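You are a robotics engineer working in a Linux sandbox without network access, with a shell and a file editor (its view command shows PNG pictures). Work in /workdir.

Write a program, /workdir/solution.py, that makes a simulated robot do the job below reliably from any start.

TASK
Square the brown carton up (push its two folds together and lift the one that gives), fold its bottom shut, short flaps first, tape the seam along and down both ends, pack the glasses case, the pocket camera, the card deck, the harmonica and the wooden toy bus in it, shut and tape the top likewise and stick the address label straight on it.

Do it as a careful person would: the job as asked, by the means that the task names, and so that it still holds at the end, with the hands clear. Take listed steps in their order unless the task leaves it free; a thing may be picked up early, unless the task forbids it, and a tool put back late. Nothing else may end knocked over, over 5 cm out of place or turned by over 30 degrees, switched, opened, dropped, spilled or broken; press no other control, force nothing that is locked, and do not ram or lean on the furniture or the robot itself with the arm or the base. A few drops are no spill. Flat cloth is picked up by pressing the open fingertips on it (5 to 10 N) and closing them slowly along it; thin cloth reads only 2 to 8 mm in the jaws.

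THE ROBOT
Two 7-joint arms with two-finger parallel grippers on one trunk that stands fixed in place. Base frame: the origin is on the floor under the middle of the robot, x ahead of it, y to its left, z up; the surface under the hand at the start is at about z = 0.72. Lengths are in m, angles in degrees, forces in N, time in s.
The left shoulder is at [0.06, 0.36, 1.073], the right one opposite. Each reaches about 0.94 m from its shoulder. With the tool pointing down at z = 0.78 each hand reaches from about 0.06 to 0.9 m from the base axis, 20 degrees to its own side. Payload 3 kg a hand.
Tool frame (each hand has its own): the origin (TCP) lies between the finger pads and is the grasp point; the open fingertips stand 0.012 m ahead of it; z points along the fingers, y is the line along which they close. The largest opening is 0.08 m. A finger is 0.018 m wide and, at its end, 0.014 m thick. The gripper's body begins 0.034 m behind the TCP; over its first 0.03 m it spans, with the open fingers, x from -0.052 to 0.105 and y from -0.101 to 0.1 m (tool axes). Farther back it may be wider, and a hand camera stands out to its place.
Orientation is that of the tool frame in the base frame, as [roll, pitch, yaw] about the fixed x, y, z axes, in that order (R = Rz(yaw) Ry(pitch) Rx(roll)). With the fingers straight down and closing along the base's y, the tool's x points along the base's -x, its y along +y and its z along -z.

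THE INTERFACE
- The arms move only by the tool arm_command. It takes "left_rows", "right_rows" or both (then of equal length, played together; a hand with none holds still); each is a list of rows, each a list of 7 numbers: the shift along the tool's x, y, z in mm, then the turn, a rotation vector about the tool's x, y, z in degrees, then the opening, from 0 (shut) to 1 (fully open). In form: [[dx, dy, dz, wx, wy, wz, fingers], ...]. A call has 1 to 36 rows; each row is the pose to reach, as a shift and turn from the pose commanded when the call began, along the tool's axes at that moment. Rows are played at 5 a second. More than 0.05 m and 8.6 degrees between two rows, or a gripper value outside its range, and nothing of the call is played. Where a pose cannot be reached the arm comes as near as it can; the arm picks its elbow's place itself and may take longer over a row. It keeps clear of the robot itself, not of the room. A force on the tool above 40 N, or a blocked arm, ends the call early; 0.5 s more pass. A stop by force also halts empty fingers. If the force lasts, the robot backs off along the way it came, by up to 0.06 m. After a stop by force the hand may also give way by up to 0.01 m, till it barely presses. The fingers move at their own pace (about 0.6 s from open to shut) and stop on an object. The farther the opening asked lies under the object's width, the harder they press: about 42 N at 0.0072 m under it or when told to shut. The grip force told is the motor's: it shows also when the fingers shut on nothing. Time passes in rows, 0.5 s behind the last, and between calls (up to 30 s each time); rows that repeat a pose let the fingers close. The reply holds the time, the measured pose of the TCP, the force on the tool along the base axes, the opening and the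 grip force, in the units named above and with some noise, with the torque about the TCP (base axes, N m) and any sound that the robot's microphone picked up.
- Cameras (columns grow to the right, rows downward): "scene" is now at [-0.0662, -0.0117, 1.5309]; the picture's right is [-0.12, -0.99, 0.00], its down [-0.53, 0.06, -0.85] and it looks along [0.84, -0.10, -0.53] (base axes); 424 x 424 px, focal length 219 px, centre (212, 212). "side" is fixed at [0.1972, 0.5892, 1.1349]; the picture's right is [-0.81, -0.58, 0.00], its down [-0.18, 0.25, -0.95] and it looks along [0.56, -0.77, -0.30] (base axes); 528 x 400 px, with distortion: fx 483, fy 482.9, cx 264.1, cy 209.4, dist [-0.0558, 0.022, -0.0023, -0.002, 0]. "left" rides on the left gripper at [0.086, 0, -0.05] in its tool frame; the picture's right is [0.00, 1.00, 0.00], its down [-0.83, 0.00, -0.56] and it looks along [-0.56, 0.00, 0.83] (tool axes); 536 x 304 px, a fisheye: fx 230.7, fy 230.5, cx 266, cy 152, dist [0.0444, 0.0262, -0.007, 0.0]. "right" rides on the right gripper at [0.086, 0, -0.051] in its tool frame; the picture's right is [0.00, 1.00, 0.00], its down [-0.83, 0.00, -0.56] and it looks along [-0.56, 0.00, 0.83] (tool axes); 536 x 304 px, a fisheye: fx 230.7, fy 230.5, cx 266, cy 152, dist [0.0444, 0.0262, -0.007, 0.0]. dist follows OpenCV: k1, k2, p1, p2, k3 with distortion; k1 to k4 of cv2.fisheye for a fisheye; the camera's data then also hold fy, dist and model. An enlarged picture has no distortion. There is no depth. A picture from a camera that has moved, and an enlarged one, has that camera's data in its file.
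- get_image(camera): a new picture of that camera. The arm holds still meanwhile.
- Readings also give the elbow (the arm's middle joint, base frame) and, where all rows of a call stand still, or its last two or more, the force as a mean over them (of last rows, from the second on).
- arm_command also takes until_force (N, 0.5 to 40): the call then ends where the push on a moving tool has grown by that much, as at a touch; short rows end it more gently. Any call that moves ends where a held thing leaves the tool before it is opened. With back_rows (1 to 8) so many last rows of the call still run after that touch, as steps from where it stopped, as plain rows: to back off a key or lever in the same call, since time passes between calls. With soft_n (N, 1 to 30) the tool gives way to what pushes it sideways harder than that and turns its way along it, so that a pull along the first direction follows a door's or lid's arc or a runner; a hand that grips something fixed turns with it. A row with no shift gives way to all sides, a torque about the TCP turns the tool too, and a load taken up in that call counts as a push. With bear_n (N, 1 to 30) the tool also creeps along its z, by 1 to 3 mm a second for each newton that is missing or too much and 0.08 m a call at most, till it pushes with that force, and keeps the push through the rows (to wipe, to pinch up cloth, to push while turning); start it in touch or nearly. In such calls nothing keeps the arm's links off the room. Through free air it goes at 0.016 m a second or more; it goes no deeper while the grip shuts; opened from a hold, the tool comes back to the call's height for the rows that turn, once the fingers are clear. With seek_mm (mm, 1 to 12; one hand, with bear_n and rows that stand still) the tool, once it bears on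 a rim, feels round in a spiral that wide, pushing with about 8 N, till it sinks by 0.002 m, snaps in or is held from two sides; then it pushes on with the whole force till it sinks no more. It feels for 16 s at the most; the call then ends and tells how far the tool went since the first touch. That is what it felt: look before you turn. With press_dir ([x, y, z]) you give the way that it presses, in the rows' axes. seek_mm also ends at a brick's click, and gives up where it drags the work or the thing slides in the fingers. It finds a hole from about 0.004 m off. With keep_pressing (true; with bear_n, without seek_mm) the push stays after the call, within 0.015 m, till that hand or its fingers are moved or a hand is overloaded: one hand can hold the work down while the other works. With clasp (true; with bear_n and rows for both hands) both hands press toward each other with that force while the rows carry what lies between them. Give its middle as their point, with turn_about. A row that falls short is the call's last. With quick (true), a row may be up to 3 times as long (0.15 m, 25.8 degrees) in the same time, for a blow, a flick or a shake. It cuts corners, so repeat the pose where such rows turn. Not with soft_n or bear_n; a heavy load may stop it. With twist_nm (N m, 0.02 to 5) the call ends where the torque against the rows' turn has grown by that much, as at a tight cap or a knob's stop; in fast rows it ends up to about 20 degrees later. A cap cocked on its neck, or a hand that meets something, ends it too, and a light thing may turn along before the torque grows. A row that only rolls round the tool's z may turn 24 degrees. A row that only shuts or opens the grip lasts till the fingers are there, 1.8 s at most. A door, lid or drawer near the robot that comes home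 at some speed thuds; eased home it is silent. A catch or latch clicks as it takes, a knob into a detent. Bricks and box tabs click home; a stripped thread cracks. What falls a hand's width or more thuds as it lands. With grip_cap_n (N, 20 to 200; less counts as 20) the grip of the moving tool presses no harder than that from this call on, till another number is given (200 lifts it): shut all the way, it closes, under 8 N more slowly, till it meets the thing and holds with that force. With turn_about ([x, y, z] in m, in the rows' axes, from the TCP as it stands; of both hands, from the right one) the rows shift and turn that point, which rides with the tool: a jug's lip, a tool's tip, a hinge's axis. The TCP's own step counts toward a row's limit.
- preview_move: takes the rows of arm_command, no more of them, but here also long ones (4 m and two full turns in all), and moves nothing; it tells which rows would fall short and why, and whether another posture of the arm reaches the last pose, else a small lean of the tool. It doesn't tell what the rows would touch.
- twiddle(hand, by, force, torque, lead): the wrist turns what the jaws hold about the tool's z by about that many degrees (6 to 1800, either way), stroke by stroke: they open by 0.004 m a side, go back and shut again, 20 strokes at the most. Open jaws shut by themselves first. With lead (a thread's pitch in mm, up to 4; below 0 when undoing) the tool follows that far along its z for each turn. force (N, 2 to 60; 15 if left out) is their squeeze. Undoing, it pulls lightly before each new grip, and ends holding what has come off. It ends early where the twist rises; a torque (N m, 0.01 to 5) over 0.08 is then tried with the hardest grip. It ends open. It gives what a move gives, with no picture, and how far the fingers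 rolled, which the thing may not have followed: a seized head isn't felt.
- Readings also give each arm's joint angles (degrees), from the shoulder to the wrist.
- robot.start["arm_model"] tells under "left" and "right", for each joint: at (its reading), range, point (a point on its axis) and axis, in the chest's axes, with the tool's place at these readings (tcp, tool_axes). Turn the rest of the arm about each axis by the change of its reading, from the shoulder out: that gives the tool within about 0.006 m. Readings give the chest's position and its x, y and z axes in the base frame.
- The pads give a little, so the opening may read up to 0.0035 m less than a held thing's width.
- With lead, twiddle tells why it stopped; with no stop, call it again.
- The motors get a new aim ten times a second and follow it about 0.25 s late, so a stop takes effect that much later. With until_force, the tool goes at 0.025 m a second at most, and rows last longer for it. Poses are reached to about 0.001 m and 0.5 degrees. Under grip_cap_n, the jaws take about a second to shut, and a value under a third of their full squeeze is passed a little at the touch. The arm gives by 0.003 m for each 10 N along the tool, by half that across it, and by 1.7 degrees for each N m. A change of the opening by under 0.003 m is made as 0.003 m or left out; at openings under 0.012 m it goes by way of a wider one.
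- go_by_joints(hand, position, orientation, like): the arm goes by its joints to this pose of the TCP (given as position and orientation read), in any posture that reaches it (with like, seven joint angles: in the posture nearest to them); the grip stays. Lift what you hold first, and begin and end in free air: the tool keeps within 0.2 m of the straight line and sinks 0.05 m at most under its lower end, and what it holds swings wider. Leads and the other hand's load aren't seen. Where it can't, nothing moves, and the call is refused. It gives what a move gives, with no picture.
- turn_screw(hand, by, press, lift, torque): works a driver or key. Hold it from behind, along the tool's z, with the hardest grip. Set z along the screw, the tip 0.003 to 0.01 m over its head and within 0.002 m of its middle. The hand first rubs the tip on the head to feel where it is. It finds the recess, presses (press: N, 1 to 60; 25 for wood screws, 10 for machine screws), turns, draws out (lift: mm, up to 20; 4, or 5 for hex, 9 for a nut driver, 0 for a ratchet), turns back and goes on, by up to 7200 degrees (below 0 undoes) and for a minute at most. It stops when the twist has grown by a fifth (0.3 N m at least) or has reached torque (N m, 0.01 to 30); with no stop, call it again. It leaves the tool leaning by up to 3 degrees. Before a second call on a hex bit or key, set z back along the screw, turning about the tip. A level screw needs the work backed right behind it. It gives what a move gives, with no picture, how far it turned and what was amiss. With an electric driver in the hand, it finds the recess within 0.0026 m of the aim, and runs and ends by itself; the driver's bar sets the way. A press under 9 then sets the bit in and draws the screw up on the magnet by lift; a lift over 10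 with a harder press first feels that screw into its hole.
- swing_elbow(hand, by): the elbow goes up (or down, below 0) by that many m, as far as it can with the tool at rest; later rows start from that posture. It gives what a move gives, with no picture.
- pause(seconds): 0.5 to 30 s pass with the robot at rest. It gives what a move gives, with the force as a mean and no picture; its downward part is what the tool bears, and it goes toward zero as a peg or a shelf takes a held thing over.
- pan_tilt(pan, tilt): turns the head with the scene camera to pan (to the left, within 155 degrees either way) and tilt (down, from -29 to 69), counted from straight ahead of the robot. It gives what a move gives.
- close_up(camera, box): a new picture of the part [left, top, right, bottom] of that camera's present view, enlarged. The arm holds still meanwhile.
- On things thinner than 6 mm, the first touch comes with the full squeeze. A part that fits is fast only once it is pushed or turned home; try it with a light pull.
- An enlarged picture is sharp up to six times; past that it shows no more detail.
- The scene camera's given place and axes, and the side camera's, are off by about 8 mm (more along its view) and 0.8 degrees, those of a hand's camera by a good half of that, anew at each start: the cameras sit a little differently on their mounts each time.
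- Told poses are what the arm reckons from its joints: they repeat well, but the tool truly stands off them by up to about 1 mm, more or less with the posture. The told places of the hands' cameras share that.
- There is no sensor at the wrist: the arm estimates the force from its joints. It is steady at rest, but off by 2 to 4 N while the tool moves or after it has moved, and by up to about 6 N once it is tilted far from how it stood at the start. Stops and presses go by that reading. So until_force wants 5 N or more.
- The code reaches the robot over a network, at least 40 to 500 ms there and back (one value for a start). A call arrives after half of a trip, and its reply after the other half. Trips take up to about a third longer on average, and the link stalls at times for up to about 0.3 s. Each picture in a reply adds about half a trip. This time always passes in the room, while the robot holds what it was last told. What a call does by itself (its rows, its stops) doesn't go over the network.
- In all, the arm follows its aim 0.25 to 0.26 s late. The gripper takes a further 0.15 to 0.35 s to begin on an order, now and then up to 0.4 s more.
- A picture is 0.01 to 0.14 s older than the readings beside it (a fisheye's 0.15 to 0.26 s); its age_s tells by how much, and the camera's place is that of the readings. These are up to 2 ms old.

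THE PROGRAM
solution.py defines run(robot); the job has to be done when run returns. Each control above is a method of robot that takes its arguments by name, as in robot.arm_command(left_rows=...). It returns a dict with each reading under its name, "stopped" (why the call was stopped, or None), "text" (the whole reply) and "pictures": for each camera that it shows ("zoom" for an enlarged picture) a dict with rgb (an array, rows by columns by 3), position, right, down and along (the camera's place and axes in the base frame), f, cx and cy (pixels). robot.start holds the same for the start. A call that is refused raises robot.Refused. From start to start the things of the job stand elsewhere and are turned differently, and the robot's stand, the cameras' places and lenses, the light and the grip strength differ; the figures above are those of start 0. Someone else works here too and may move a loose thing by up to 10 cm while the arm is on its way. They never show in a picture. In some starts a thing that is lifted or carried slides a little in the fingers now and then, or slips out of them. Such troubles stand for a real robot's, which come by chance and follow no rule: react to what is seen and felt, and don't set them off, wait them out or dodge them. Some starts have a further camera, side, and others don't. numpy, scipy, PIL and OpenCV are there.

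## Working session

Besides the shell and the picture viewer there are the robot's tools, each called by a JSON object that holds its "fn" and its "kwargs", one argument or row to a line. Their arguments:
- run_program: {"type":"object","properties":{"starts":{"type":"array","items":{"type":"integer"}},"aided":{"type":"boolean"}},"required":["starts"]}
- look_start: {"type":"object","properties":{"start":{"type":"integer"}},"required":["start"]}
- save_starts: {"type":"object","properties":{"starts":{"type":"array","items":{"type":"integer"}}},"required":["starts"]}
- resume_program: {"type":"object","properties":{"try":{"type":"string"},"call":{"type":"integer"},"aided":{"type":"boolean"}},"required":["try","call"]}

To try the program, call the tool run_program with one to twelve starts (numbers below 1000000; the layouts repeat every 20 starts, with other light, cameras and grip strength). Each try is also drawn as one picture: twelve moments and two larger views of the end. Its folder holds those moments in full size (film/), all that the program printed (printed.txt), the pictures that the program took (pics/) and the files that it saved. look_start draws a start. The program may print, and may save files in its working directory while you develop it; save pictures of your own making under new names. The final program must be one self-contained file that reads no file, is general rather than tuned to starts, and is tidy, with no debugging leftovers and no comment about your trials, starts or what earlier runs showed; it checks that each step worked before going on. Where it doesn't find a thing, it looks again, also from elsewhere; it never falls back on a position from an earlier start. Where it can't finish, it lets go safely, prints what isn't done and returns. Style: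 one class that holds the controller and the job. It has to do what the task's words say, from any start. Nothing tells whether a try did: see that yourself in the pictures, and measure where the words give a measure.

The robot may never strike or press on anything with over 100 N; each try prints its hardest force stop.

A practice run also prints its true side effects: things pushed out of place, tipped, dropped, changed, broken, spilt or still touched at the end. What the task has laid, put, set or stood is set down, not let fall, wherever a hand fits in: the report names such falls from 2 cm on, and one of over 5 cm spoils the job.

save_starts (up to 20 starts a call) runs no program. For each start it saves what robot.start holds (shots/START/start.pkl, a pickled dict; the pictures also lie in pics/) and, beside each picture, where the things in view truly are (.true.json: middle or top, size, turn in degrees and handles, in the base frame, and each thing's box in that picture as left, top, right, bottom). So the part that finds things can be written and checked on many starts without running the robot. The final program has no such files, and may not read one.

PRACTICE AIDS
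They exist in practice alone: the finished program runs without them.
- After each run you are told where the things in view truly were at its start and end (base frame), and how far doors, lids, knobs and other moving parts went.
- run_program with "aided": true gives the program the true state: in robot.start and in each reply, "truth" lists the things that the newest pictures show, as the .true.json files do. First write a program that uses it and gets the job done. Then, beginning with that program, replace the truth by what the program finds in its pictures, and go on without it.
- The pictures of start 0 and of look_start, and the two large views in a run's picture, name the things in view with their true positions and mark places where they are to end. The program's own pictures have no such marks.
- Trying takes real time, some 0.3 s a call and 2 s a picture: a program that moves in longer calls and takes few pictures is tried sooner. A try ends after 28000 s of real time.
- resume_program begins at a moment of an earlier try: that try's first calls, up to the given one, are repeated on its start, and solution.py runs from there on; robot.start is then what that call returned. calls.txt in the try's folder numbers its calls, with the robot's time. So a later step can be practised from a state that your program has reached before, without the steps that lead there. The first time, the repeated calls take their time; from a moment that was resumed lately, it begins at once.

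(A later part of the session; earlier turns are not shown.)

```bash
cd /workdir; mkdir -p w; cat > w/mont.py <<'EOF'
import sys, pickle, numpy as np, cv2
from PIL import Image
def mont(imgs, cols, labels=None):
    h=max(i.shape[0] for i in imgs); w=max(i.shape[1] for i in imgs)
    rows=(len(imgs)+cols-1)//cols
    M=np.zeros((rows*h,cols*w,3),np.uint8)
    for k,i in enumerate(imgs):
        r,c=divmod(k,cols)
        M[r*h:r*h+i.shape[0],c*w:c*w+i.shape[1]]=i
        if labels: cv2.putText(M,str(labels[k]),(c*w+4,r*h+16),cv2.FONT_HERSHEY_SIMPLEX,0.55,(255,255,0),2)
    return M
if __name__=='__main__':
    S=[pickle.load(open(f'shots/{s}/start.pkl','rb')) for s in range(20)]
    for c in ['right','left']:
        Image.fromarray(mont([s['pictures'][c]['rgb'] for s in S[:12]],3,range(12))).save(f'w/m_{c}_a.png')
        Image.fromarray(mont([s['pictures'][c]['rgb'] for s in S[12:]],3,range(12,20))).save(f'w/m_{c}_b.png')
    Image.fromarray(mont([s['pictures']['scene']['rgb'] for s in S],5,range(20))).save('w/m_scene.png')
    for k,s in enumerate(S): print(k, list(s['pictures']), s['left_position'], s['right_position'], s['left_orientation'], s['chest position'], s['head pan, tilt'], s['pictures']['scene']['position'], s['pictures']['scene']['f'], s['pictures']['scene']['rgb'].shape,s['pictures']['left']['rgb'].shape, s['pictures']['left']['f'], s['pictures']['left'].get('model'))
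EOF
python3 w/mont.py
python3 - <<'EOF'
import json,glob
for s in range(20):
    T={}
    for f in glob.glob(f'/workdir/shots/{s}/pics/*.true.json'):
        for t in json.load(open(f))['things']: T[t['name']]=t
    print('---',s, len(T))
    for n in sorted(T):
        t=T[n]
        if 'flap' in n or 'wall' in n:
            if n in('brown carton back wall','brown carton left wall'): print('  ',n,t['centre'],t['pivot'],t['now'])
            continue
        print('  ',n,t.get('centre',t.get('top')),t['size'],t['yaw'])
EOF
```

```text
0 ['scene', 'right', 'left', 'side'] [0.4911, 0.1714, 1.0614] [0.5109, -0.345, 1.0422] [-180.0, 0.0, -180.0] [0.0002, 0.0001, 1.0728] [-6.9, 32.0] [-0.0662 -0.0117  1.5309] 218.8 (424, 424, 3) (304, 536, 3) 230.7 fisheye
1 ['scene', 'right', 'left', 'side'] [0.5849, 0.1155, 1.0718] [0.4787, -0.2534, 1.0425] [-179.9, 0.1, 179.9] [0.0001, 0.0001, 1.073] [-6.6, 35.9] [-0.0686 -0.0111  1.5244] 169.9 (424, 424, 3) (304, 536, 3) 230.7 fisheye
2 ['scene', 'right', 'left', 'side'] [0.5927, 0.1417, 0.971] [0.5604, -0.3027, 1.0349] [-180.0, 0.0, 180.0] [-0.0001, -0.0001, 1.0728] [-11.2, 39.6] [-0.0724 -0.0181  1.5183] 216.6 (424, 424, 3) (304, 536, 3) 230.7 fisheye
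3 ['scene', 'right', 'left', 'side'] [0.5426, 0.1885, 1.0642] [0.4802, -0.3076, 1.0303] [180.0, 0.0, 180.0] [-0.0001, -0.0, 1.0731] [-13.0, 51.0] [-0.0835 -0.0186  1.5007] 211.2 (424, 424, 3) (304, 536, 3) 230.7 fisheye
4 ['scene', 'right', 'left', 'side'] [0.6149, 0.1204, 1.0317] [0.5736, -0.3211, 1.035] [180.0, 0.0, -180.0] [-0.0, -0.0, 1.0731] [-10.6, 30.5] [-0.0664 -0.0182  1.5336] 188.5 (424, 424, 3) (304, 536, 3) 230.7 fisheye
5 ['scene', 'right', 'left', 'side'] [0.4085, 0.5941, 0.9771] [0.4751, -0.3048, 1.0045] [-180.0, 0.0, 179.9] [-0.0001, 0.0001, 1.073] [-8.1, 33.2] [-0.0673 -0.0137  1.5289] 178.4 (424, 424, 3) (304, 536, 3) 230.7 fisheye
6 ['scene', 'right', 'left', 'side'] [0.4946, 0.1414, 1.052] [0.4848, -0.3391, 1.0472] [180.0, 0.0, 180.0] [-0.0001, -0.0001, 1.073] [-3.6, 37.8] [-0.0695 -0.006   1.5212] 179.0 (424, 424, 3) (304, 536, 3) 230.7 fisheye
7 ['scene', 'right', 'left', 'side'] [0.5345, 0.1553, 1.0697] [0.5887, -0.2724, 1.0286] [-180.0, 0.0, 179.9] [0.0, -0.0001, 1.073] [-11.1, 46.0] [-0.0778 -0.0168  1.5082] 196.3 (424, 424, 3) (304, 536, 3) 230.7 fisheye
8 ['scene', 'right', 'left', 'side'] [0.6575, 0.2372, 0.9911] [0.5251, -0.3064, 1.0725] [180.0, 0.0, -179.9] [0.0001, -0.0001, 1.0732] [-8.3, 39.7] [-0.0717 -0.0133  1.5181] 171.3 (424, 424, 3) (304, 536, 3) 230.7 fisheye
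9 ['scene', 'right', 'left', 'side'] [0.647, 0.1911, 0.9934] [0.5982, -0.3054, 1.0116] [-180.0, 0.0, 180.0] [0.0, -0.0002, 1.073] [-7.5, 41.2] [-0.0728 -0.012   1.5156] 187.8 (424, 424, 3) (304, 536, 3) 230.7 fisheye
10 ['scene', 'right', 'left', 'side'] [0.494, 0.1542, 1.014] [0.5329, -0.3035, 1.0549] [179.9, 0.0, -180.0] [0.0001, 0.0, 1.073] [-10.8, 41.3] [-0.0737 -0.0172  1.5155] 159.6 (424, 424, 3) (304, 536, 3) 230.7 fisheye
11 ['scene', 'right', 'left', 'side'] [0.4888, 0.1709, 1.0414] [0.5751, -0.2987, 1.0381] [-180.0, 0.0, 179.9] [-0.0001, -0.0, 1.0731] [-8.9, 43.7] [-0.0751 -0.0139  1.5117] 184.2 (424, 424, 3) (304, 536, 3) 230.7 fisheye
12 ['scene', 'right', 'left', 'side'] [0.606, 0.115, 1.026] [0.5701, -0.3499, 0.9834] [180.0, 0.0, 180.0] [0.0, 0.0, 1.0729] [-7.3, 36.8] [-0.0693 -0.012   1.5229] 216.6 (424, 424, 3) (304, 536, 3) 230.7 fisheye
13 ['scene', 'right', 'left', 'side'] [0.5309, 0.1677, 1.0538] [0.4865, -0.3564, 1.0488] [-179.9, 0.0, 179.9] [0.0, 0.0, 1.0732] [-14.6, 46.8] [-0.0798 -0.0218  1.507 ] 196.6 (424, 424, 3) (304, 536, 3) 230.7 fisheye
14 ['scene', 'right', 'left', 'side'] [0.5768, 0.2116, 1.0204] [0.5199, -0.2907, 1.0219] [-180.0, 0.0, 180.0] [-0.0002, 0.0, 1.073] [-9.8, 43.6] [-0.0753 -0.0152  1.5119] 165.0 (424, 424, 3) (304, 536, 3) 230.7 fisheye
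15 ['scene', 'right', 'left', 'side'] [0.5283, 0.1241, 1.0664] [0.5947, -0.2866, 0.983] [-179.9, 0.0, -179.9] [0.0, 0.0, 1.0728] [-9.0, 42.7] [-0.0743 -0.0142  1.5133] 204.5 (424, 424, 3) (304, 536, 3) 230.7 fisheye
16 ['scene', 'right', 'left', 'side'] [0.6037, 0.2231, 1.0048] [0.4885, -0.3357, 0.9705] [179.9, 0.0, -180.0] [-0.0002, 0.0001, 1.0729] [-10.5, 36.1] [-0.0697 -0.0174  1.524 ] 209.7 (424, 424, 3) (304, 536, 3) 230.7 fisheye
17 ['scene', 'right', 'left', 'side'] [0.4088, 0.5935, 1.0008] [0.5248, -0.2993, 0.9882] [180.0, 0.0, -180.0] [0.0001, -0.0, 1.0731] [-15.9, 45.2] [-0.0788 -0.0244  1.5094] 163.6 (424, 424, 3) (304, 536, 3) 230.7 fisheye
18 ['scene', 'right', 'left', 'side'] [0.6134, 0.2277, 1.0625] [0.4866, -0.8541, 1.0288] [180.0, 0.0, -180.0] [-0.0001, 0.0001, 1.0729] [-7.5, 41.3] [-0.0728 -0.0121  1.5155] 195.0 (424, 424, 3) (304, 536, 3) 230.7 fisheye
19 ['scene', 'right', 'left', 'side'] [0.5738, 0.1419, 1.0185] [0.5496, -0.2519, 1.0292] [180.0, 0.0, -180.0] [0.0, 0.0001, 1.073] [-8.1, 35.1] [-0.0685 -0.0136  1.5257] 158.4 (424, 424, 3) (304, 536, 3) 230.7 fisheye
--- 0 16
   address label [0.827, -0.483, 0.804] [0.076, 0.114, 0.0] -91.0
   brown carton [0.716, -0.115, 0.731] [0.22, 0.101, 0.004] -91.0
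   brown carton back wall [0.712, -0.275, 0.74] [0.709, -0.385, 0.738] 178.0
   brown carton inside [0.671, -0.114, 0.812] [0.208, 0.148] -91.0
   brown carton left wall [0.716, -0.085, 0.737] [0.714, -0.165, 0.738] 2.0
   card deck [0.785, 0.067, 0.738] [0.088, 0.057, 0.019] -91.0
   glasses case [0.886, 0.111, 0.746] [0.145, 0.054, 0.034] -91.0
   green work board [0.743, -0.216, 0.724] [0.94, 0.38, 0.009] -91.0
   harmonica [0.676, 0.116, 0.739] [0.1, 0.027, 0.02] -91.0
   pocket camera [0.788, 0.188, 0.743] [0.094, 0.055, 0.028] -91.0
   wooden toy bus [0.697, -0.47, 0.746] [0.09, 0.039, 0.034] -91.0
--- 1 16
   address label [0.825, -0.475, 0.804] [0.076, 0.114, 0.0] -90.0
   brown carton [0.705, -0.11, 0.731] [0.22, 0.101, 0.004] -90.0
   brown carton back wall [0.705, -0.27, 0.74] [0.705, -0.38, 0.738] 178.0
   brown carton inside [0.66, -0.11, 0.812] [0.208, 0.148] -90.0
   brown carton left wall [0.705, -0.08, 0.737] [0.705, -0.16, 0.738] 2.0
   card deck [0.77, 0.074, 0.738] [0.088, 0.057, 0.019] -90.0
   glasses case [0.87, 0.12, 0.746] [0.145, 0.054, 0.034] -90.0
   green work board [0.735, -0.21, 0.724] [0.94, 0.38, 0.009] -90.0
   harmonica [0.66, 0.12, 0.739] [0.1, 0.027, 0.02] -90.0
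   pocket camera [0.77, 0.195, 0.743] [0.094, 0.055, 0.028] -90.0
   wooden toy bus [0.695, -0.465, 0.746] [0.09, 0.039, 0.034] -90.0
--- 2 16
   address label [0.821, -0.5, 0.804] [0.076, 0.114, 0.0] -91.0
   brown carton [0.711, -0.132, 0.731] [0.22, 0.101, 0.004] -91.0
   brown carton back wall [0.707, -0.292, 0.74] [0.704, -0.402, 0.738] 178.0
   brown carton inside [0.666, -0.131, 0.812] [0.208, 0.148] -91.0
   brown carton left wall [0.711, -0.102, 0.737] [0.709, -0.182, 0.738] 2.0
   card deck [0.78, 0.05, 0.738] [0.088, 0.057, 0.019] -91.0
   glasses case [0.881, 0.093, 0.746] [0.145, 0.054, 0.034] -91.0
   green work board [0.738, -0.233, 0.724] [0.94, 0.38, 0.009] -91.0
   harmonica [0.671, 0.099, 0.739] [0.1, 0.027, 0.02] -91.0
   pocket camera [0.783, 0.171, 0.743] [0.094, 0.055, 0.028] -91.0
   wooden toy bus [0.692, -0.487, 0.746] [0.09, 0.039, 0.034] -91.0
--- 3 16
   address label [0.825, -0.51, 0.804] [0.076, 0.114, 0.0] -92.0
   brown carton [0.719, -0.141, 0.731] [0.22, 0.101, 0.004] -92.0
   brown carton back wall [0.713, -0.301, 0.74] [0.709, -0.411, 0.738] 178.0
   brown carton inside [0.675, -0.139, 0.812] [0.208, 0.148] -92.0
   brown carton left wall [0.72, -0.111, 0.737] [0.717, -0.191, 0.738] 2.0
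   card deck [0.791, 0.04, 0.738] [0.088, 0.057, 0.019] -92.0
   glasses case [0.893, 0.082, 0.746] [0.145, 0.054, 0.034] -92.0
   green work board [0.745, -0.242, 0.724] [0.94, 0.38, 0.009] -92.0
   harmonica [0.683, 0.09, 0.739] [0.1, 0.027, 0.02] -92.0
   pocket camera [0.796, 0.161, 0.743] [0.094, 0.055, 0.028] -92.0
   wooden toy bus [0.695, -0.495, 0.746] [0.09, 0.039, 0.034] -92.0
--- 4 16
   address label [0.828, -0.478, 0.804] [0.076, 0.114, 0.0] -91.0
   brown carton [0.714, -0.11, 0.731] [0.22, 0.101, 0.004] -91.0
   brown carton back wall [0.711, -0.27, 0.74] [0.709, -0.38, 0.738] 178.0
   brown carton inside [0.67, -0.11, 0.812] [0.208, 0.148] -91.0
   brown carton left wall [0.715, -0.08, 0.737] [0.714, -0.16, 0.738] 2.0
   card deck [0.783, 0.072, 0.738] [0.088, 0.057, 0.019] -91.0
   glasses case [0.884, 0.117, 0.746] [0.145, 0.054, 0.034] -91.0
   green work board [0.743, -0.211, 0.724] [0.94, 0.38, 0.009] -91.0
   harmonica [0.674, 0.12, 0.739] [0.1, 0.027, 0.02] -91.0
   pocket camera [0.785, 0.193, 0.743] [0.094, 0.055, 0.028] -91.0
   wooden toy bus [0.698, -0.465, 0.746] [0.09, 0.039, 0.034] -91.0
--- 5 16
   address label [0.824, -0.5, 0.804] [0.076, 0.114, 0.0] -90.0
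   brown carton [0.701, -0.136, 0.731] [0.22, 0.101, 0.004] -90.0
   brown carton back wall [0.702, -0.296, 0.74] [0.703, -0.406, 0.738] 178.0
   brown carton inside [0.656, -0.136, 0.812] [0.208, 0.148] -90.0
   brown carton left wall [0.701, -0.106, 0.737] [0.701, -0.186, 0.738] 2.0
   card deck [0.765, 0.048, 0.738] [0.088, 0.057, 0.019] -90.0
   glasses case [0.864, 0.095, 0.746] [0.145, 0.054, 0.034] -90.0
   green work board [0.732, -0.236, 0.724] [0.94, 0.38, 0.009] -90.0
   harmonica [0.654, 0.094, 0.739] [0.1, 0.027, 0.02] -90.0
   pocket camera [0.764, 0.169, 0.743] [0.094, 0.055, 0.028] -90.0
   wooden toy bus [0.694, -0.491, 0.746] [0.09, 0.039, 0.034] -90.0
--- 6 15
   address label [0.82, -0.472, 0.804] [0.076, 0.114, 0.0] -90.0
   brown carton [0.699, -0.107, 0.731] [0.22, 0.101, 0.004] -90.0
   brown carton back wall [0.7, -0.267, 0.74] [0.7, -0.377, 0.738] 178.0
   brown carton inside [0.655, -0.107, 0.812] [0.208, 0.148] -90.0
   brown carton left wall [0.699, -0.077, 0.737] [0.699, -0.157, 0.738] 2.0
   card deck [0.764, 0.077, 0.738] [0.088, 0.057, 0.019] -90.0
   glasses case [0.864, 0.124, 0.746] [0.145, 0.054, 0.034] -90.0
   green work board [0.73, -0.207, 0.724] [0.94, 0.38, 0.009] -90.0
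   harmonica [0.654, 0.123, 0.739] [0.1, 0.027, 0.02] -90.0
   pocket camera [0.764, 0.198, 0.743] [0.094, 0.055, 0.028] -90.0
   wooden toy bus [0.69, -0.462, 0.746] [0.09, 0.039, 0.034] -90.0
--- 7 16
   address label [0.825, -0.475, 0.804] [0.076, 0.114, 0.0] -90.0
   brown carton [0.705, -0.11, 0.731] [0.22, 0.101, 0.004] -90.0
   brown carton back wall [0.705, -0.27, 0.74] [0.705, -0.38, 0.738] 178.0
   brown carton inside [0.66, -0.11, 0.812] [0.208, 0.148] -90.0
   brown carton left wall [0.705, -0.08, 0.737] [0.705, -0.16, 0.738] 2.0
   card deck [0.77, 0.074, 0.738] [0.088, 0.057, 0.019] -90.0
   glasses case [0.87, 0.12, 0.746] [0.145, 0.054, 0.034] -90.0
   green work board [0.735, -0.21, 0.724] [0.94, 0.38, 0.009] -90.0
   harmonica [0.66, 0.12, 0.739] [0.1, 0.027, 0.02] -90.0
   pocket camera [0.77, 0.195, 0.743] [0.094, 0.055, 0.028] -90.0
   wooden toy bus [0.695, -0.465, 0.746] [0.09, 0.039, 0.034] -90.0
--- 8 16
   address label [0.825, -0.475, 0.804] [0.076, 0.114, 0.0] -90.0
   brown carton [0.705, -0.11, 0.731] [0.22, 0.101, 0.004] -90.0
   brown carton back wall [0.705, -0.27, 0.74] [0.705, -0.38, 0.738] 178.0
   brown carton inside [0.66, -0.11, 0.812] [0.208, 0.148] -90.0
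   card deck [0.77, 0.074, 0.738] [0.088, 0.057, 0.019] -90.0
   glasses case [0.87, 0.12, 0.746] [0.145, 0.054, 0.034] -90.0
   harmonica [0.66, 0.12, 0.739] [0.1, 0.027, 0.02] -90.0
   pocket camera [0.77, 0.195, 0.743] [0.094, 0.055, 0.028] -90.0
   round guest soap [0.775, 0.51, 0.73] [0.042, 0.042, 0.02] -90.0
   shampoo bottle [0.89, 0.435, 0.764] [0.03, 0.03, 0.088] -90.0
   small soap dish [0.785, 0.43, 0.732] [0.054, 0.054, 0.024] -90.0
   wooden toy bus [0.695, -0.465, 0.746] [0.09, 0.039, 0.034] -90.0
--- 9 16
   address label [0.82, -0.46, 0.804] [0.076, 0.114, 0.0] -90.0
   brown carton [0.701, -0.095, 0.731] [0.22, 0.101, 0.004] -90.0
   brown carton back wall [0.7, -0.255, 0.74] [0.7, -0.365, 0.738] 178.0
   brown carton inside [0.656, -0.095, 0.812] [0.208, 0.148] -90.0
   brown carton left wall [0.701, -0.065, 0.737] [0.701, -0.145, 0.738] 2.0
   card deck [0.766, 0.089, 0.738] [0.088, 0.057, 0.019] -90.0
   glasses case [0.866, 0.135, 0.746] [0.145, 0.054, 0.034] -90.0
   green work board [0.731, -0.195, 0.724] [0.94, 0.38, 0.009] -90.0
   harmonica [0.656, 0.135, 0.739] [0.1, 0.027, 0.02] -90.0
   pocket camera [0.766, 0.21, 0.743] [0.094, 0.055, 0.028] -90.0
   wooden toy bus [0.69, -0.45, 0.746] [0.09, 0.039, 0.034] -90.0
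--- 10 15
   address label [0.817, -0.468, 0.804] [0.076, 0.114, 0.0] -90.0
   brown carton [0.7, -0.102, 0.731] [0.22, 0.101, 0.004] -90.0
   brown carton back wall [0.699, -0.262, 0.74] [0.698, -0.372, 0.738] 178.0
   brown carton inside [0.655, -0.102, 0.812] [0.208, 0.148] -90.0
   brown carton left wall [0.7, -0.072, 0.737] [0.699, -0.152, 0.738] 2.0
   card deck [0.766, 0.081, 0.738] [0.088, 0.057, 0.019] -90.0
   glasses case [0.867, 0.126, 0.746] [0.145, 0.054, 0.034] -90.0
   green work board [0.729, -0.203, 0.724] [0.94, 0.38, 0.009] -90.0
   harmonica [0.657, 0.128, 0.739] [0.1, 0.027, 0.02] -90.0
   pocket camera [0.767, 0.202, 0.743] [0.094, 0.055, 0.028] -90.0
   wooden toy bus [0.687, -0.457, 0.746] [0.09, 0.039, 0.034] -90.0
--- 11 16
   address label [0.826, -0.466, 0.804] [0.076, 0.114, 0.0] -92.0
   brown carton [0.72, -0.096, 0.731] [0.22, 0.101, 0.004] -92.0
   brown carton back wall [0.714, -0.256, 0.74] [0.709, -0.366, 0.738] 178.0
   brown carton inside [0.675, -0.095, 0.812] [0.208, 0.148] -92.0
   brown carton left wall [0.721, -0.066, 0.737] [0.718, -0.146, 0.738] 2.0
   card deck [0.792, 0.085, 0.738] [0.088, 0.057, 0.019] -92.0
   glasses case [0.894, 0.127, 0.746] [0.145, 0.054, 0.034] -92.0
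   green work board [0.746, -0.198, 0.724] [0.94, 0.38, 0.009] -92.0
   harmonica [0.684, 0.135, 0.739] [0.1, 0.027, 0.02] -92.0
   pocket camera [0.797, 0.206, 0.743] [0.094, 0.055, 0.028] -92.0
   wooden toy bus [0.696, -0.451, 0.746] [0.09, 0.039, 0.034] -92.0
--- 12 16
   address label [0.825, -0.475, 0.804] [0.076, 0.114, 0.0] -90.0
   brown carton [0.705, -0.11, 0.731] [0.22, 0.101, 0.004] -90.0
   brown carton back wall [0.705, -0.27, 0.74] [0.705, -0.38, 0.738] 178.0
   brown carton inside [0.66, -0.11, 0.812] [0.208, 0.148] -90.0
   brown carton left wall [0.705, -0.08, 0.737] [0.705, -0.16, 0.738] 2.0
   card deck [0.77, 0.074, 0.738] [0.088, 0.057, 0.019] -90.0
   glasses case [0.87, 0.12, 0.746] [0.145, 0.054, 0.034] -90.0
   green work board [0.735, -0.21, 0.724] [0.94, 0.38, 0.009] -90.0
   harmonica [0.66, 0.12, 0.739] [0.1, 0.027, 0.02] -90.0
   pocket camera [0.77, 0.195, 0.743] [0.094, 0.055, 0.028] -90.0
   wooden toy bus [0.695, -0.465, 0.746] [0.09, 0.039, 0.034] -90.0
--- 13 15
   address label [0.825, -0.514, 0.804] [0.076, 0.114, 0.0] -90.0
   brown carton [0.703, -0.15, 0.731] [0.22, 0.101, 0.004] -90.0
   brown carton back wall [0.704, -0.31, 0.74] [0.704, -0.42, 0.738] 178.0
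   brown carton inside [0.659, -0.15, 0.812] [0.208, 0.148] -90.0
   brown carton left wall [0.703, -0.12, 0.737] [0.704, -0.2, 0.738] 2.0
   card deck [0.768, 0.035, 0.738] [0.088, 0.057, 0.019] -90.0
   glasses case [0.867, 0.081, 0.746] [0.145, 0.054, 0.034] -90.0
   green work board [0.734, -0.25, 0.724] [0.94, 0.38, 0.009] -90.0
   harmonica [0.657, 0.08, 0.739] [0.1, 0.027, 0.02] -90.0
   pocket camera [0.767, 0.156, 0.743] [0.094, 0.055, 0.028] -90.0
   wooden toy bus [0.695, -0.505, 0.746] [0.09, 0.039, 0.034] -90.0
--- 14 16
   address label [0.825, -0.464, 0.804] [0.076, 0.114, 0.0] -92.0
   brown carton [0.717, -0.096, 0.731] [0.22, 0.101, 0.004] -92.0
   brown carton back wall [0.712, -0.255, 0.74] [0.708, -0.365, 0.738] 178.0
   brown carton inside [0.672, -0.094, 0.812] [0.208, 0.148] -92.0
   brown carton left wall [0.718, -0.065, 0.737] [0.715, -0.145, 0.738] 2.0
   card deck [0.787, 0.086, 0.738] [0.088, 0.057, 0.019] -92.0
   glasses case [0.889, 0.129, 0.746] [0.145, 0.054, 0.034] -92.0
   green work board [0.744, -0.196, 0.724] [0.94, 0.38, 0.009] -92.0
   harmonica [0.679, 0.136, 0.739] [0.1, 0.027, 0.02] -92.0
   pocket camera [0.791, 0.207, 0.743] [0.094, 0.055, 0.028] -92.0
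   small soap dish [0.785, 0.43, 0.732] [0.054, 0.054, 0.024] -90.0
   wooden toy bus [0.696, -0.45, 0.746] [0.09, 0.039, 0.034] -92.0
--- 15 16
   address label [0.82, -0.47, 0.804] [0.076, 0.114, 0.0] -91.0
   brown carton [0.708, -0.102, 0.731] [0.22, 0.101, 0.004] -91.0
   brown carton back wall [0.705, -0.262, 0.74] [0.702, -0.372, 0.738] 178.0
   brown carton inside [0.664, -0.101, 0.812] [0.208, 0.148] -91.0
   brown carton left wall [0.709, -0.072, 0.737] [0.707, -0.152, 0.738] 2.0
   card deck [0.777, 0.08, 0.738] [0.088, 0.057, 0.019] -91.0
   glasses case [0.878, 0.124, 0.746] [0.145, 0.054, 0.034] -91.0
   green work board [0.736, -0.203, 0.724] [0.94, 0.38, 0.009] -91.0
   harmonica [0.668, 0.129, 0.739] [0.1, 0.027, 0.02] -91.0
   pocket camera [0.78, 0.201, 0.743] [0.094, 0.055, 0.028] -91.0
   wooden toy bus [0.69, -0.457, 0.746] [0.09, 0.039, 0.034] -91.0
--- 16 16
   address label [0.821, -0.473, 0.804] [0.076, 0.114, 0.0] -91.0
   brown carton [0.71, -0.105, 0.731] [0.22, 0.101, 0.004] -91.0
   brown carton back wall [0.706, -0.265, 0.74] [0.704, -0.375, 0.738] 178.0
   brown carton inside [0.665, -0.104, 0.812] [0.208, 0.148] -91.0
   card deck [0.779, 0.077, 0.738] [0.088, 0.057, 0.019] -91.0
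   glasses case [0.88, 0.121, 0.746] [0.145, 0.054, 0.034] -91.0
   green work board [0.737, -0.206, 0.724] [0.94, 0.38, 0.009] -91.0
   harmonica [0.67, 0.126, 0.739] [0.1, 0.027, 0.02] -91.0
   pocket camera [0.781, 0.198, 0.743] [0.094, 0.055, 0.028] -91.0
   small soap dish [0.785, 0.43, 0.732] [0.054, 0.054, 0.024] -90.0
   wooden toy bus [0.692, -0.46, 0.746] [0.09, 0.039, 0.034] -91.0
--- 17 16
   address label [0.827, -0.504, 0.804] [0.076, 0.114, 0.0] -90.0
   brown carton [0.709, -0.138, 0.731] [0.22, 0.101, 0.004] -90.0
   brown carton back wall [0.708, -0.298, 0.74] [0.708, -0.408, 0.738] 178.0
   brown carton inside [0.665, -0.138, 0.812] [0.208, 0.148] -90.0
   brown carton left wall [0.71, -0.108, 0.737] [0.709, -0.188, 0.738] 2.0
   card deck [0.775, 0.045, 0.738] [0.088, 0.057, 0.019] -90.0
   glasses case [0.876, 0.091, 0.746] [0.145, 0.054, 0.034] -90.0
   green work board [0.739, -0.238, 0.724] [0.94, 0.38, 0.009] -90.0
   harmonica [0.666, 0.092, 0.739] [0.1, 0.027, 0.02] -90.0
   pocket camera [0.776, 0.166, 0.743] [0.094, 0.055, 0.028] -90.0
   wooden toy bus [0.697, -0.493, 0.746] [0.09, 0.039, 0.034] -90.0
--- 18 12
   address label [0.826, -0.467, 0.804] [0.076, 0.114, 0.0] -91.0
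   brown carton [0.711, -0.101, 0.731] [0.22, 0.101, 0.004] -91.0
   brown carton inside [0.666, -0.1, 0.812] [0.208, 0.148] -91.0
   card deck [0.778, 0.082, 0.738] [0.088, 0.057, 0.019] -91.0
   glasses case [0.879, 0.127, 0.746] [0.145, 0.054, 0.034] -91.0
   harmonica [0.669, 0.13, 0.739] [0.1, 0.027, 0.02] -91.0
   pocket camera [0.78, 0.203, 0.743] [0.094, 0.055, 0.028] -91.0Traceback (most recent call last):
  File "<stdin>", line 12, in <module>
KeyError: 'size'
```

View /workdir/w/m_right_a.png

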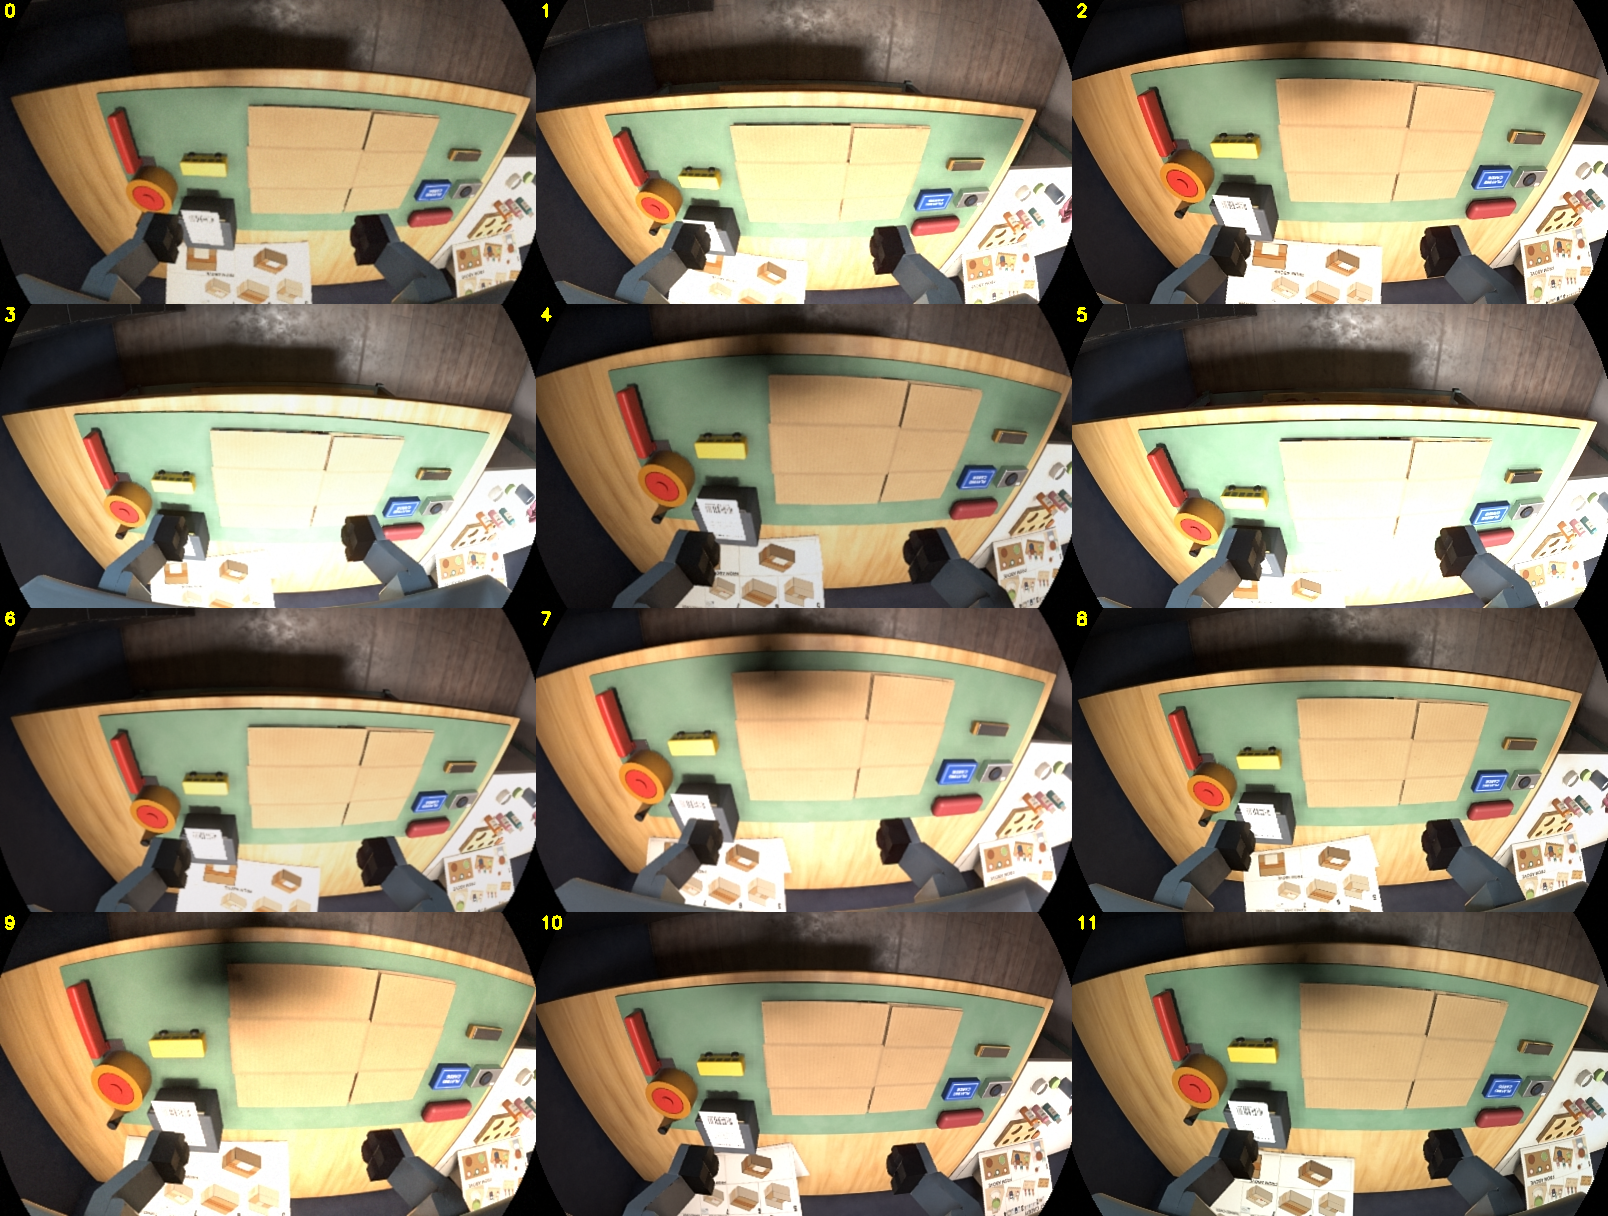

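```bash
cd /workdir; cat > w/base.py <<'EOF'
import numpy as np, cv2, pickle
from scipy.spatial.transform import Rotation as Rot

def unit(v):
    v=np.asarray(v,float); return v/np.linalg.norm(v)
def frame(z,y=None,x=None):
    z=unit(z)
    if y is not None:
        y=np.asarray(y,float); y=unit(y-z*(y@z)); x=np.cross(y,z)
    else:
        x=np.asarray(x,float); x=unit(x-z*(x@z)); y=np.cross(z,x)
    return np.column_stack([x,y,z])
DOWN=frame([0,0,-1],[0,1,0])
class Base:
    def __init__(s,robot):
        s.r=robot; s.last=robot.start; s.P={}; s.R={}; s.g={}
        for h in('left','right'): s.sync(h); s.g[h]=min(1,s.last[h+'_finger_gap']/0.08)
    def sync(s,h):
        s.P[h]=np.array(s.last[h+'_position'],float); s.R[h]=Rot.from_euler('xyz',s.last[h+'_orientation'],degrees=True).as_matrix()
    def rows(s,h,poses):
        P0,R0=s.P[h],s.R[h]
        return [[*map(float,R0.T@(p-P0)*1000),*map(float,Rot.from_matrix(R0.T@R).as_rotvec(degrees=True)),float(g)] for p,R,g in poses]
    def line(s,h,p,R=None,g=None,step=0.04,ang=8,n=None):
        p=np.asarray(p,float); R=s.R[h] if R is None else R; g=s.g[h] if g is None else g
        rv=Rot.from_matrix(s.R[h].T@R).as_rotvec()
        n=n or max(1,int(np.ceil(max(np.linalg.norm(p-s.P[h])/step,np.degrees(np.linalg.norm(rv))/ang))))
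        return [(s.P[h]+(p-s.P[h])*k/n, s.R[h]@Rot.from_rotvec(rv*k/n).as_matrix(), g) for k in range(1,n+1)]
    def play(s,paths,**kw):
        n=max(len(p) for p in paths.values())
        paths={h:p+[p[-1]]*(n-len(p)) for h,p in paths.items()}
        for i in range(0,n,36):
            s.last=s.r.arm_command(**{h+'_rows':s.rows(h,p[i:i+36]) for h,p in paths.items()},**kw)
            for h,p in paths.items(): s.P[h],s.R[h],s.g[h]=p[i:i+36][-1]
            if s.last['stopped']:
                print('STOP',s.last['stopped'])
                for h in paths: s.sync(h)
                break
        return s.last
    def move(s,h,p,R=None,g=None,step=0.04,ang=8,**kw):
        return s.play({h:s.line(h,p,R,g,step,ang)},**kw)
EOF
cat w/base.py > solution.py; cat >> solution.py <<'EOF'
def run(robot):
    b=Base(robot)
    r=robot.close_up(camera='side',box=[140,90,300,210]); print(r['text'])
    r=robot.close_up(camera='scene',box=[220,195,290,235])
    r=robot.close_up(camera='side',box=[270,150,440,250])
    r=robot.close_up(camera='scene',box=[265,220,345,285])
    r=b.move('right',[0.80,-0.35,1.0]); print(r['text'], r['pictures'].keys())
    R=Rot.from_euler('y',-40,degrees=True).as_matrix()@DOWN
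    r=b.move('right',[0.85,-0.33,1.02],R); print(r['text'])
    robot.get_image(camera='right')
    robot.close_up(camera='right',box=[140,0,400,200])
    r=b.move('right',[0.72,-0.58,0.92],DOWN); print(r['text'])
    robot.get_image(camera='right')
    robot.close_up(camera='right',box=[166,20,366,220])
    r=b.move('right',[0.82,-0.58,0.92],DOWN); print(r['text'])
    robot.get_image(camera='right')
    robot.close_up(camera='right',box=[166,20,366,220])
EOF
```

```text
(no output)
```

{"fn": "run_program", "kwargs": {
  "starts": [0],
  "aided": true
}}

```text
start 0: the program ran to its end; ended at 9 s after 14 calls; force stops 0; side effects: none; picture: runs/002_start0/film.png
truly, at the start (base frame, m): brown carton middle [0.716, -0.115, 0.731], turned -91.0 degrees; glasses case middle [0.886, 0.111, 0.746], turned -91.0 degrees; brown carton inside top [0.671, -0.114, 0.812], turned -91.0 degrees; pocket camera middle [0.788, 0.188, 0.743], turned -91.0 degrees; card deck middle [0.785, 0.067, 0.738], turned -91.0 degrees; harmonica middle [0.676, 0.116, 0.739], turned -91.0 degrees; wooden toy bus middle [0.697, -0.47, 0.746], turned -91.0 degrees; address label middle [0.827, -0.483, 0.804], turned -91.0 degrees; brown carton back bottom flap middle [0.62, -0.273, 0.74], turned to 0.0 degrees (shut 90.0, open 0.0); brown carton right bottom flap middle [0.624, -0.303, 0.734], turned to -0.0 degrees (shut 90.0, open 0.0); brown carton back wall middle [0.712, -0.275, 0.74], turned to 178.0 degrees (shut 90.0, open 0.0); brown carton front bottom flap middle [0.624, -0.113, 0.731], turned to 0.0 degrees (shut 90.0, open 0.0); green work board middle [0.743, -0.216, 0.724], turned -91.0 degrees; brown carton left bottom flap middle [0.629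, -0.083, 0.737], turned to 0.0 degrees (shut 90.0, open 0.0); brown carton back top flap middle [0.803, -0.277, 0.74], turned to 0.0 degrees (shut 90.0, open 0.0); brown carton left wall middle [0.716, -0.085, 0.737], turned to 2.0 degrees (shut 90.0, open 0.0)
truly, at the end (base frame, m): brown carton middle [0.716, -0.115, 0.731], turned -91.0 degrees; glasses case middle [0.886, 0.111, 0.746], turned -91.0 degrees; brown carton inside top [0.671, -0.114, 0.812], turned -91.0 degrees; pocket camera middle [0.788, 0.188, 0.743], turned -91.0 degrees; card deck middle [0.785, 0.067, 0.738], turned -91.0 degrees; harmonica middle [0.676, 0.116, 0.739], turned -91.0 degrees; wooden toy bus middle [0.697, -0.47, 0.746], turned -91.0 degrees; address label middle [0.827, -0.483, 0.804], turned -91.0 degrees; red tape gun middle [0.727, -0.61, 0.758], turned -1.0 degrees; label feeder middle [0.853, -0.484, 0.766], turned -91.0 degrees; carton leaflet middle [1.1, -0.435, 0.853], turned -86.0 degrees; brown carton right top flap middle [0.798, -0.307, 0.734], turned to -0.0 degrees (shut 90.0, open 0.0); brown carton right wall middle [0.711, -0.305, 0.734], turned to 2.0 degrees (shut 90.0, open 0.0); brown carton back top flap middle [0.803, -0.277, 0.74], turned to 0.0 degrees (shut 90.0, open 0.0); brown carton back wall middle [0.712, -0.275, 0.74], turned to 178.0 degrees (shut 90.0, open 0.0); brown carton right bottom flap middle [0.624, -0.303, 0.734], turned to -0.0 degrees (shut 90.0, open 0.0)
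truly, parts that move: brown carton back bottom flap turns from 90 (shut) to 0 (open) degrees: 0 at the start, 0 to 0 on the way, 0 at the end; brown carton right bottom flap turns from 90 (shut) to 0 (open) degrees: -0 at the start, -0 to -0 on the way, -0 at the end; brown carton back wall turns from 90 (shut) to 0 (open) degrees: 178 at the start, 178 to 178 on the way, 178 at the end; brown carton front bottom flap turns from 90 (shut) to 0 (open) degrees: 0 at the start, 0 to 0 on the way, 0 at the end; brown carton left bottom flap turns from 90 (shut) to 0 (open) degrees: 0 at the start, 0 to 0 on the way, 0 at the end; brown carton back top flap turns from 90 (shut) to 0 (open) degrees: 0 at the start, 0 to 0 on the way, 0 at the end; brown carton left wall turns from 90 (shut) to 0 (open) degrees: 2 at the start, 2 to 2 on the way, 2 at the end; brown carton front top flap turns from 90 (shut) to 0 (open) degrees: 0 at the start, 0 to 0 on the way, 0 at the end
0.0003, 0.0001, 1.0]]
head pan, tilt: [-6.9, 32.0] dict_keys([])
t: 4.3
left_position: [0.491, 0.1714, 1.0615]
left_orientation: [-180.0, 0.0, -180.0]
left_contact_force: [-0.8, 1.4, -0.8]
left_torque: [-0.05, -0.1, 0.0]
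left_finger_gap: 0.08
left_gripper_force: 0.1
left_joint angles: [16.8, -12.5, 6.5, 134.1, 1.7, 58.4, 22.3]
left_elbow: [0.068, 0.3478, 1.3991]
right_position: [0.85, -0.3304, 1.0202]
right_orientation: [-179.7, 39.9, -179.9]
right_contact_force: [2.1, 0.8, -1.7]
right_torque: [-0.03, -0.16, -0.14]
right_finger_gap: 0.08
right_gripper_force: 0.1
right_joint angles: [3.5, 32.2, -1.7, 96.2, -3.9, 11.9, 5.9]
right_elbow: [0.298, -0.3478, 1.297]
right joints allow a turn about the tool's z of: [150.0, -250.0]
chest position: [0.0001, 0.0001, 1.0728]
chest axes: [[1.0, 0.0, 0.0001], [0.0, 1.0, 0.0], [-0.0001, 0.0, 1.0]]
head pan, tilt: [-6.9, 32.0]
t: 6.8
left_position: [0.4912, 0.1715, 1.0615]
left_orientation: [-180.0, 0.0, -180.0]
left_contact_force: [1.4, 1.2, -1.1]
left_torque: [-0.03, 0.04, 0.01]
left_finger_gap: 0.08
left_gripper_force: 0.0
left_joint angles: [16.8, -12.5, 6.5, 134.1, 1.7, 58.4, 22.3]
left_elbow: [0.068, 0.3478, 1.3991]
right_position: [0.7196, -0.5808, 0.9202]
right_orientation: [179.8, 0.2, -179.9]
right_contact_force: [1.2, 0.2, 0.9]
right_torque: [0.09, 0.11, -0.17]
right_finger_gap: 0.08
right_gripper_force: 0.2
right_joint angles: [-18.8, 34.8, 0.3, 91.2, 0.0, 53.9, -18.7]
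right_elbow: [0.2949, -0.44, 1.286]
right joints allow a turn about the tool's z of: [160.0, -210.0]
chest position: [0.0002, 0.0003, 1.0728]
chest axes: [[1.0, 0.0, 0.0], [0.0, 1.0, -0.0002], [0.0, 0.0002, 1.0]]
head pan, tilt: [-6.9, 32.0]
t: 8.2
left_position: [0.4909, 0.1715, 1.0615]
left_orientation: [-180.0, 0.0, -180.0]
left_contact_force: [0.0, 1.3, 1.7]
left_torque: [-0.02, -0.09, 0.11]
left_finger_gap: 0.08
left_gripper_force: 0.1
left_joint angles: [16.8, -12.5, 6.5, 134.1, 1.6, 58.4, 22.3]
left_elbow: [0.068, 0.3478, 1.3991]
right_position: [0.8199, -0.5806, 0.9208]
right_orientation: [180.0, 0.0, 180.0]
right_contact_force: [-1.2, 0.6, -1.3]
right_torque: [-0.02, -0.07, -0.15]
right_finger_gap: 0.08
right_gripper_force: 0.1
right_joint angles: [-16.4, 58.5, 0.4, 49.4, -0.3, 72.0, -16.1]
right_elbow: [0.3599, -0.448, 1.168]
right joints allow a turn about the tool's z of: [140.0, -200.0]
chest position: [-0.0001, 0.0002, 1.0728]
chest axes: [[1.0, 0.0, 0.0002], [0.0, 1.0, -0.0001], [-0.0002, 0.0001, 1.0]]
head pan, tilt: [-6.9, 32.0]
```

```bash
cd /workdir; ls -R runs/002_start0 | head -70; cat runs/002_start0/calls.txt; python3 - <<'EOF'
import sys,glob; sys.path.insert(0,'w')
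from mont import *
fs=sorted(glob.glob('runs/002_start0/pics/*.png'))
ims=[np.array(Image.open(f).convert('RGB')) for f in fs]
print([(f,i.shape) for f,i in zip(fs,ims)])
Image.fromarray(mont(ims,3,[f.split('/')[-1] for f in fs])).save('w/v.png')
EOF
```

```text
runs/002_start0:
calls.txt
film
film.png
pics
printed.txt
solution.py

runs/002_start0/film:
00_0s.png
01_0s.png
02_0s.png
03_7s.png
04_7s.png
05_7s.png
06_7s.png
07_7s.png
08_7s.png
09_9s.png
10_9s.png
11_9s.png

runs/002_start0/pics:
000_left.json
000_left.png
000_right.json
000_right.png
000_scene.json
000_scene.png
000_side.json
000_side.png
001_zoom.json
001_zoom.png
002_zoom.json
002_zoom.png
003_zoom.json
003_zoom.png
004_zoom.json
004_zoom.png
007_right.json
007_right.png
008_zoom.json
008_zoom.png
011_right.json
011_right.png
012_zoom.json
012_zoom.png
014_right.json
014_right.png
015_zoom.json
015_zoom.png
1 0.1 s close_up
2 0.2 s close_up
3 0.3 s close_up
4 0.5 s close_up
5 2.7 s arm_command
6 4.3 s arm_command
7 4.4 s get_image
8 4.5 s close_up
9 6.8 s arm_command
10 6.8 s get_image
11 7.0 s close_up
12 8.2 s arm_command
13 8.3 s get_image
14 8.4 s close_up
[('runs/002_start0/pics/000_left.png', (304, 536, 3)), ('runs/002_start0/pics/000_right.png', (304, 536, 3)), ('runs/002_start0/pics/000_scene.png', (424, 424, 3)), ('runs/002_start0/pics/000_side.png', (400, 528, 3)), ('runs/002_start0/pics/001_zoom.png', (399, 528, 3)), ('runs/002_start0/pics/002_zoom.png', (424, 424, 3)), ('runs/002_start0/pics/003_zoom.png', (399, 528, 3)), ('runs/002_start0/pics/004_zoom.png', (424, 424, 3)), ('runs/002_start0/pics/007_right.png', (304, 536, 3)), ('runs/002_start0/pics/008_zoom.png', (536, 536, 3)), ('runs/002_start0/pics/011_right.png', (304, 536, 3)), ('runs/002_start0/pics/012_zoom.png', (536, 536, 3)), ('runs/002_start0/pics/014_right.png',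 (304, 536, 3)), ('runs/002_start0/pics/015_zoom.png', (536, 536, 3))]
```

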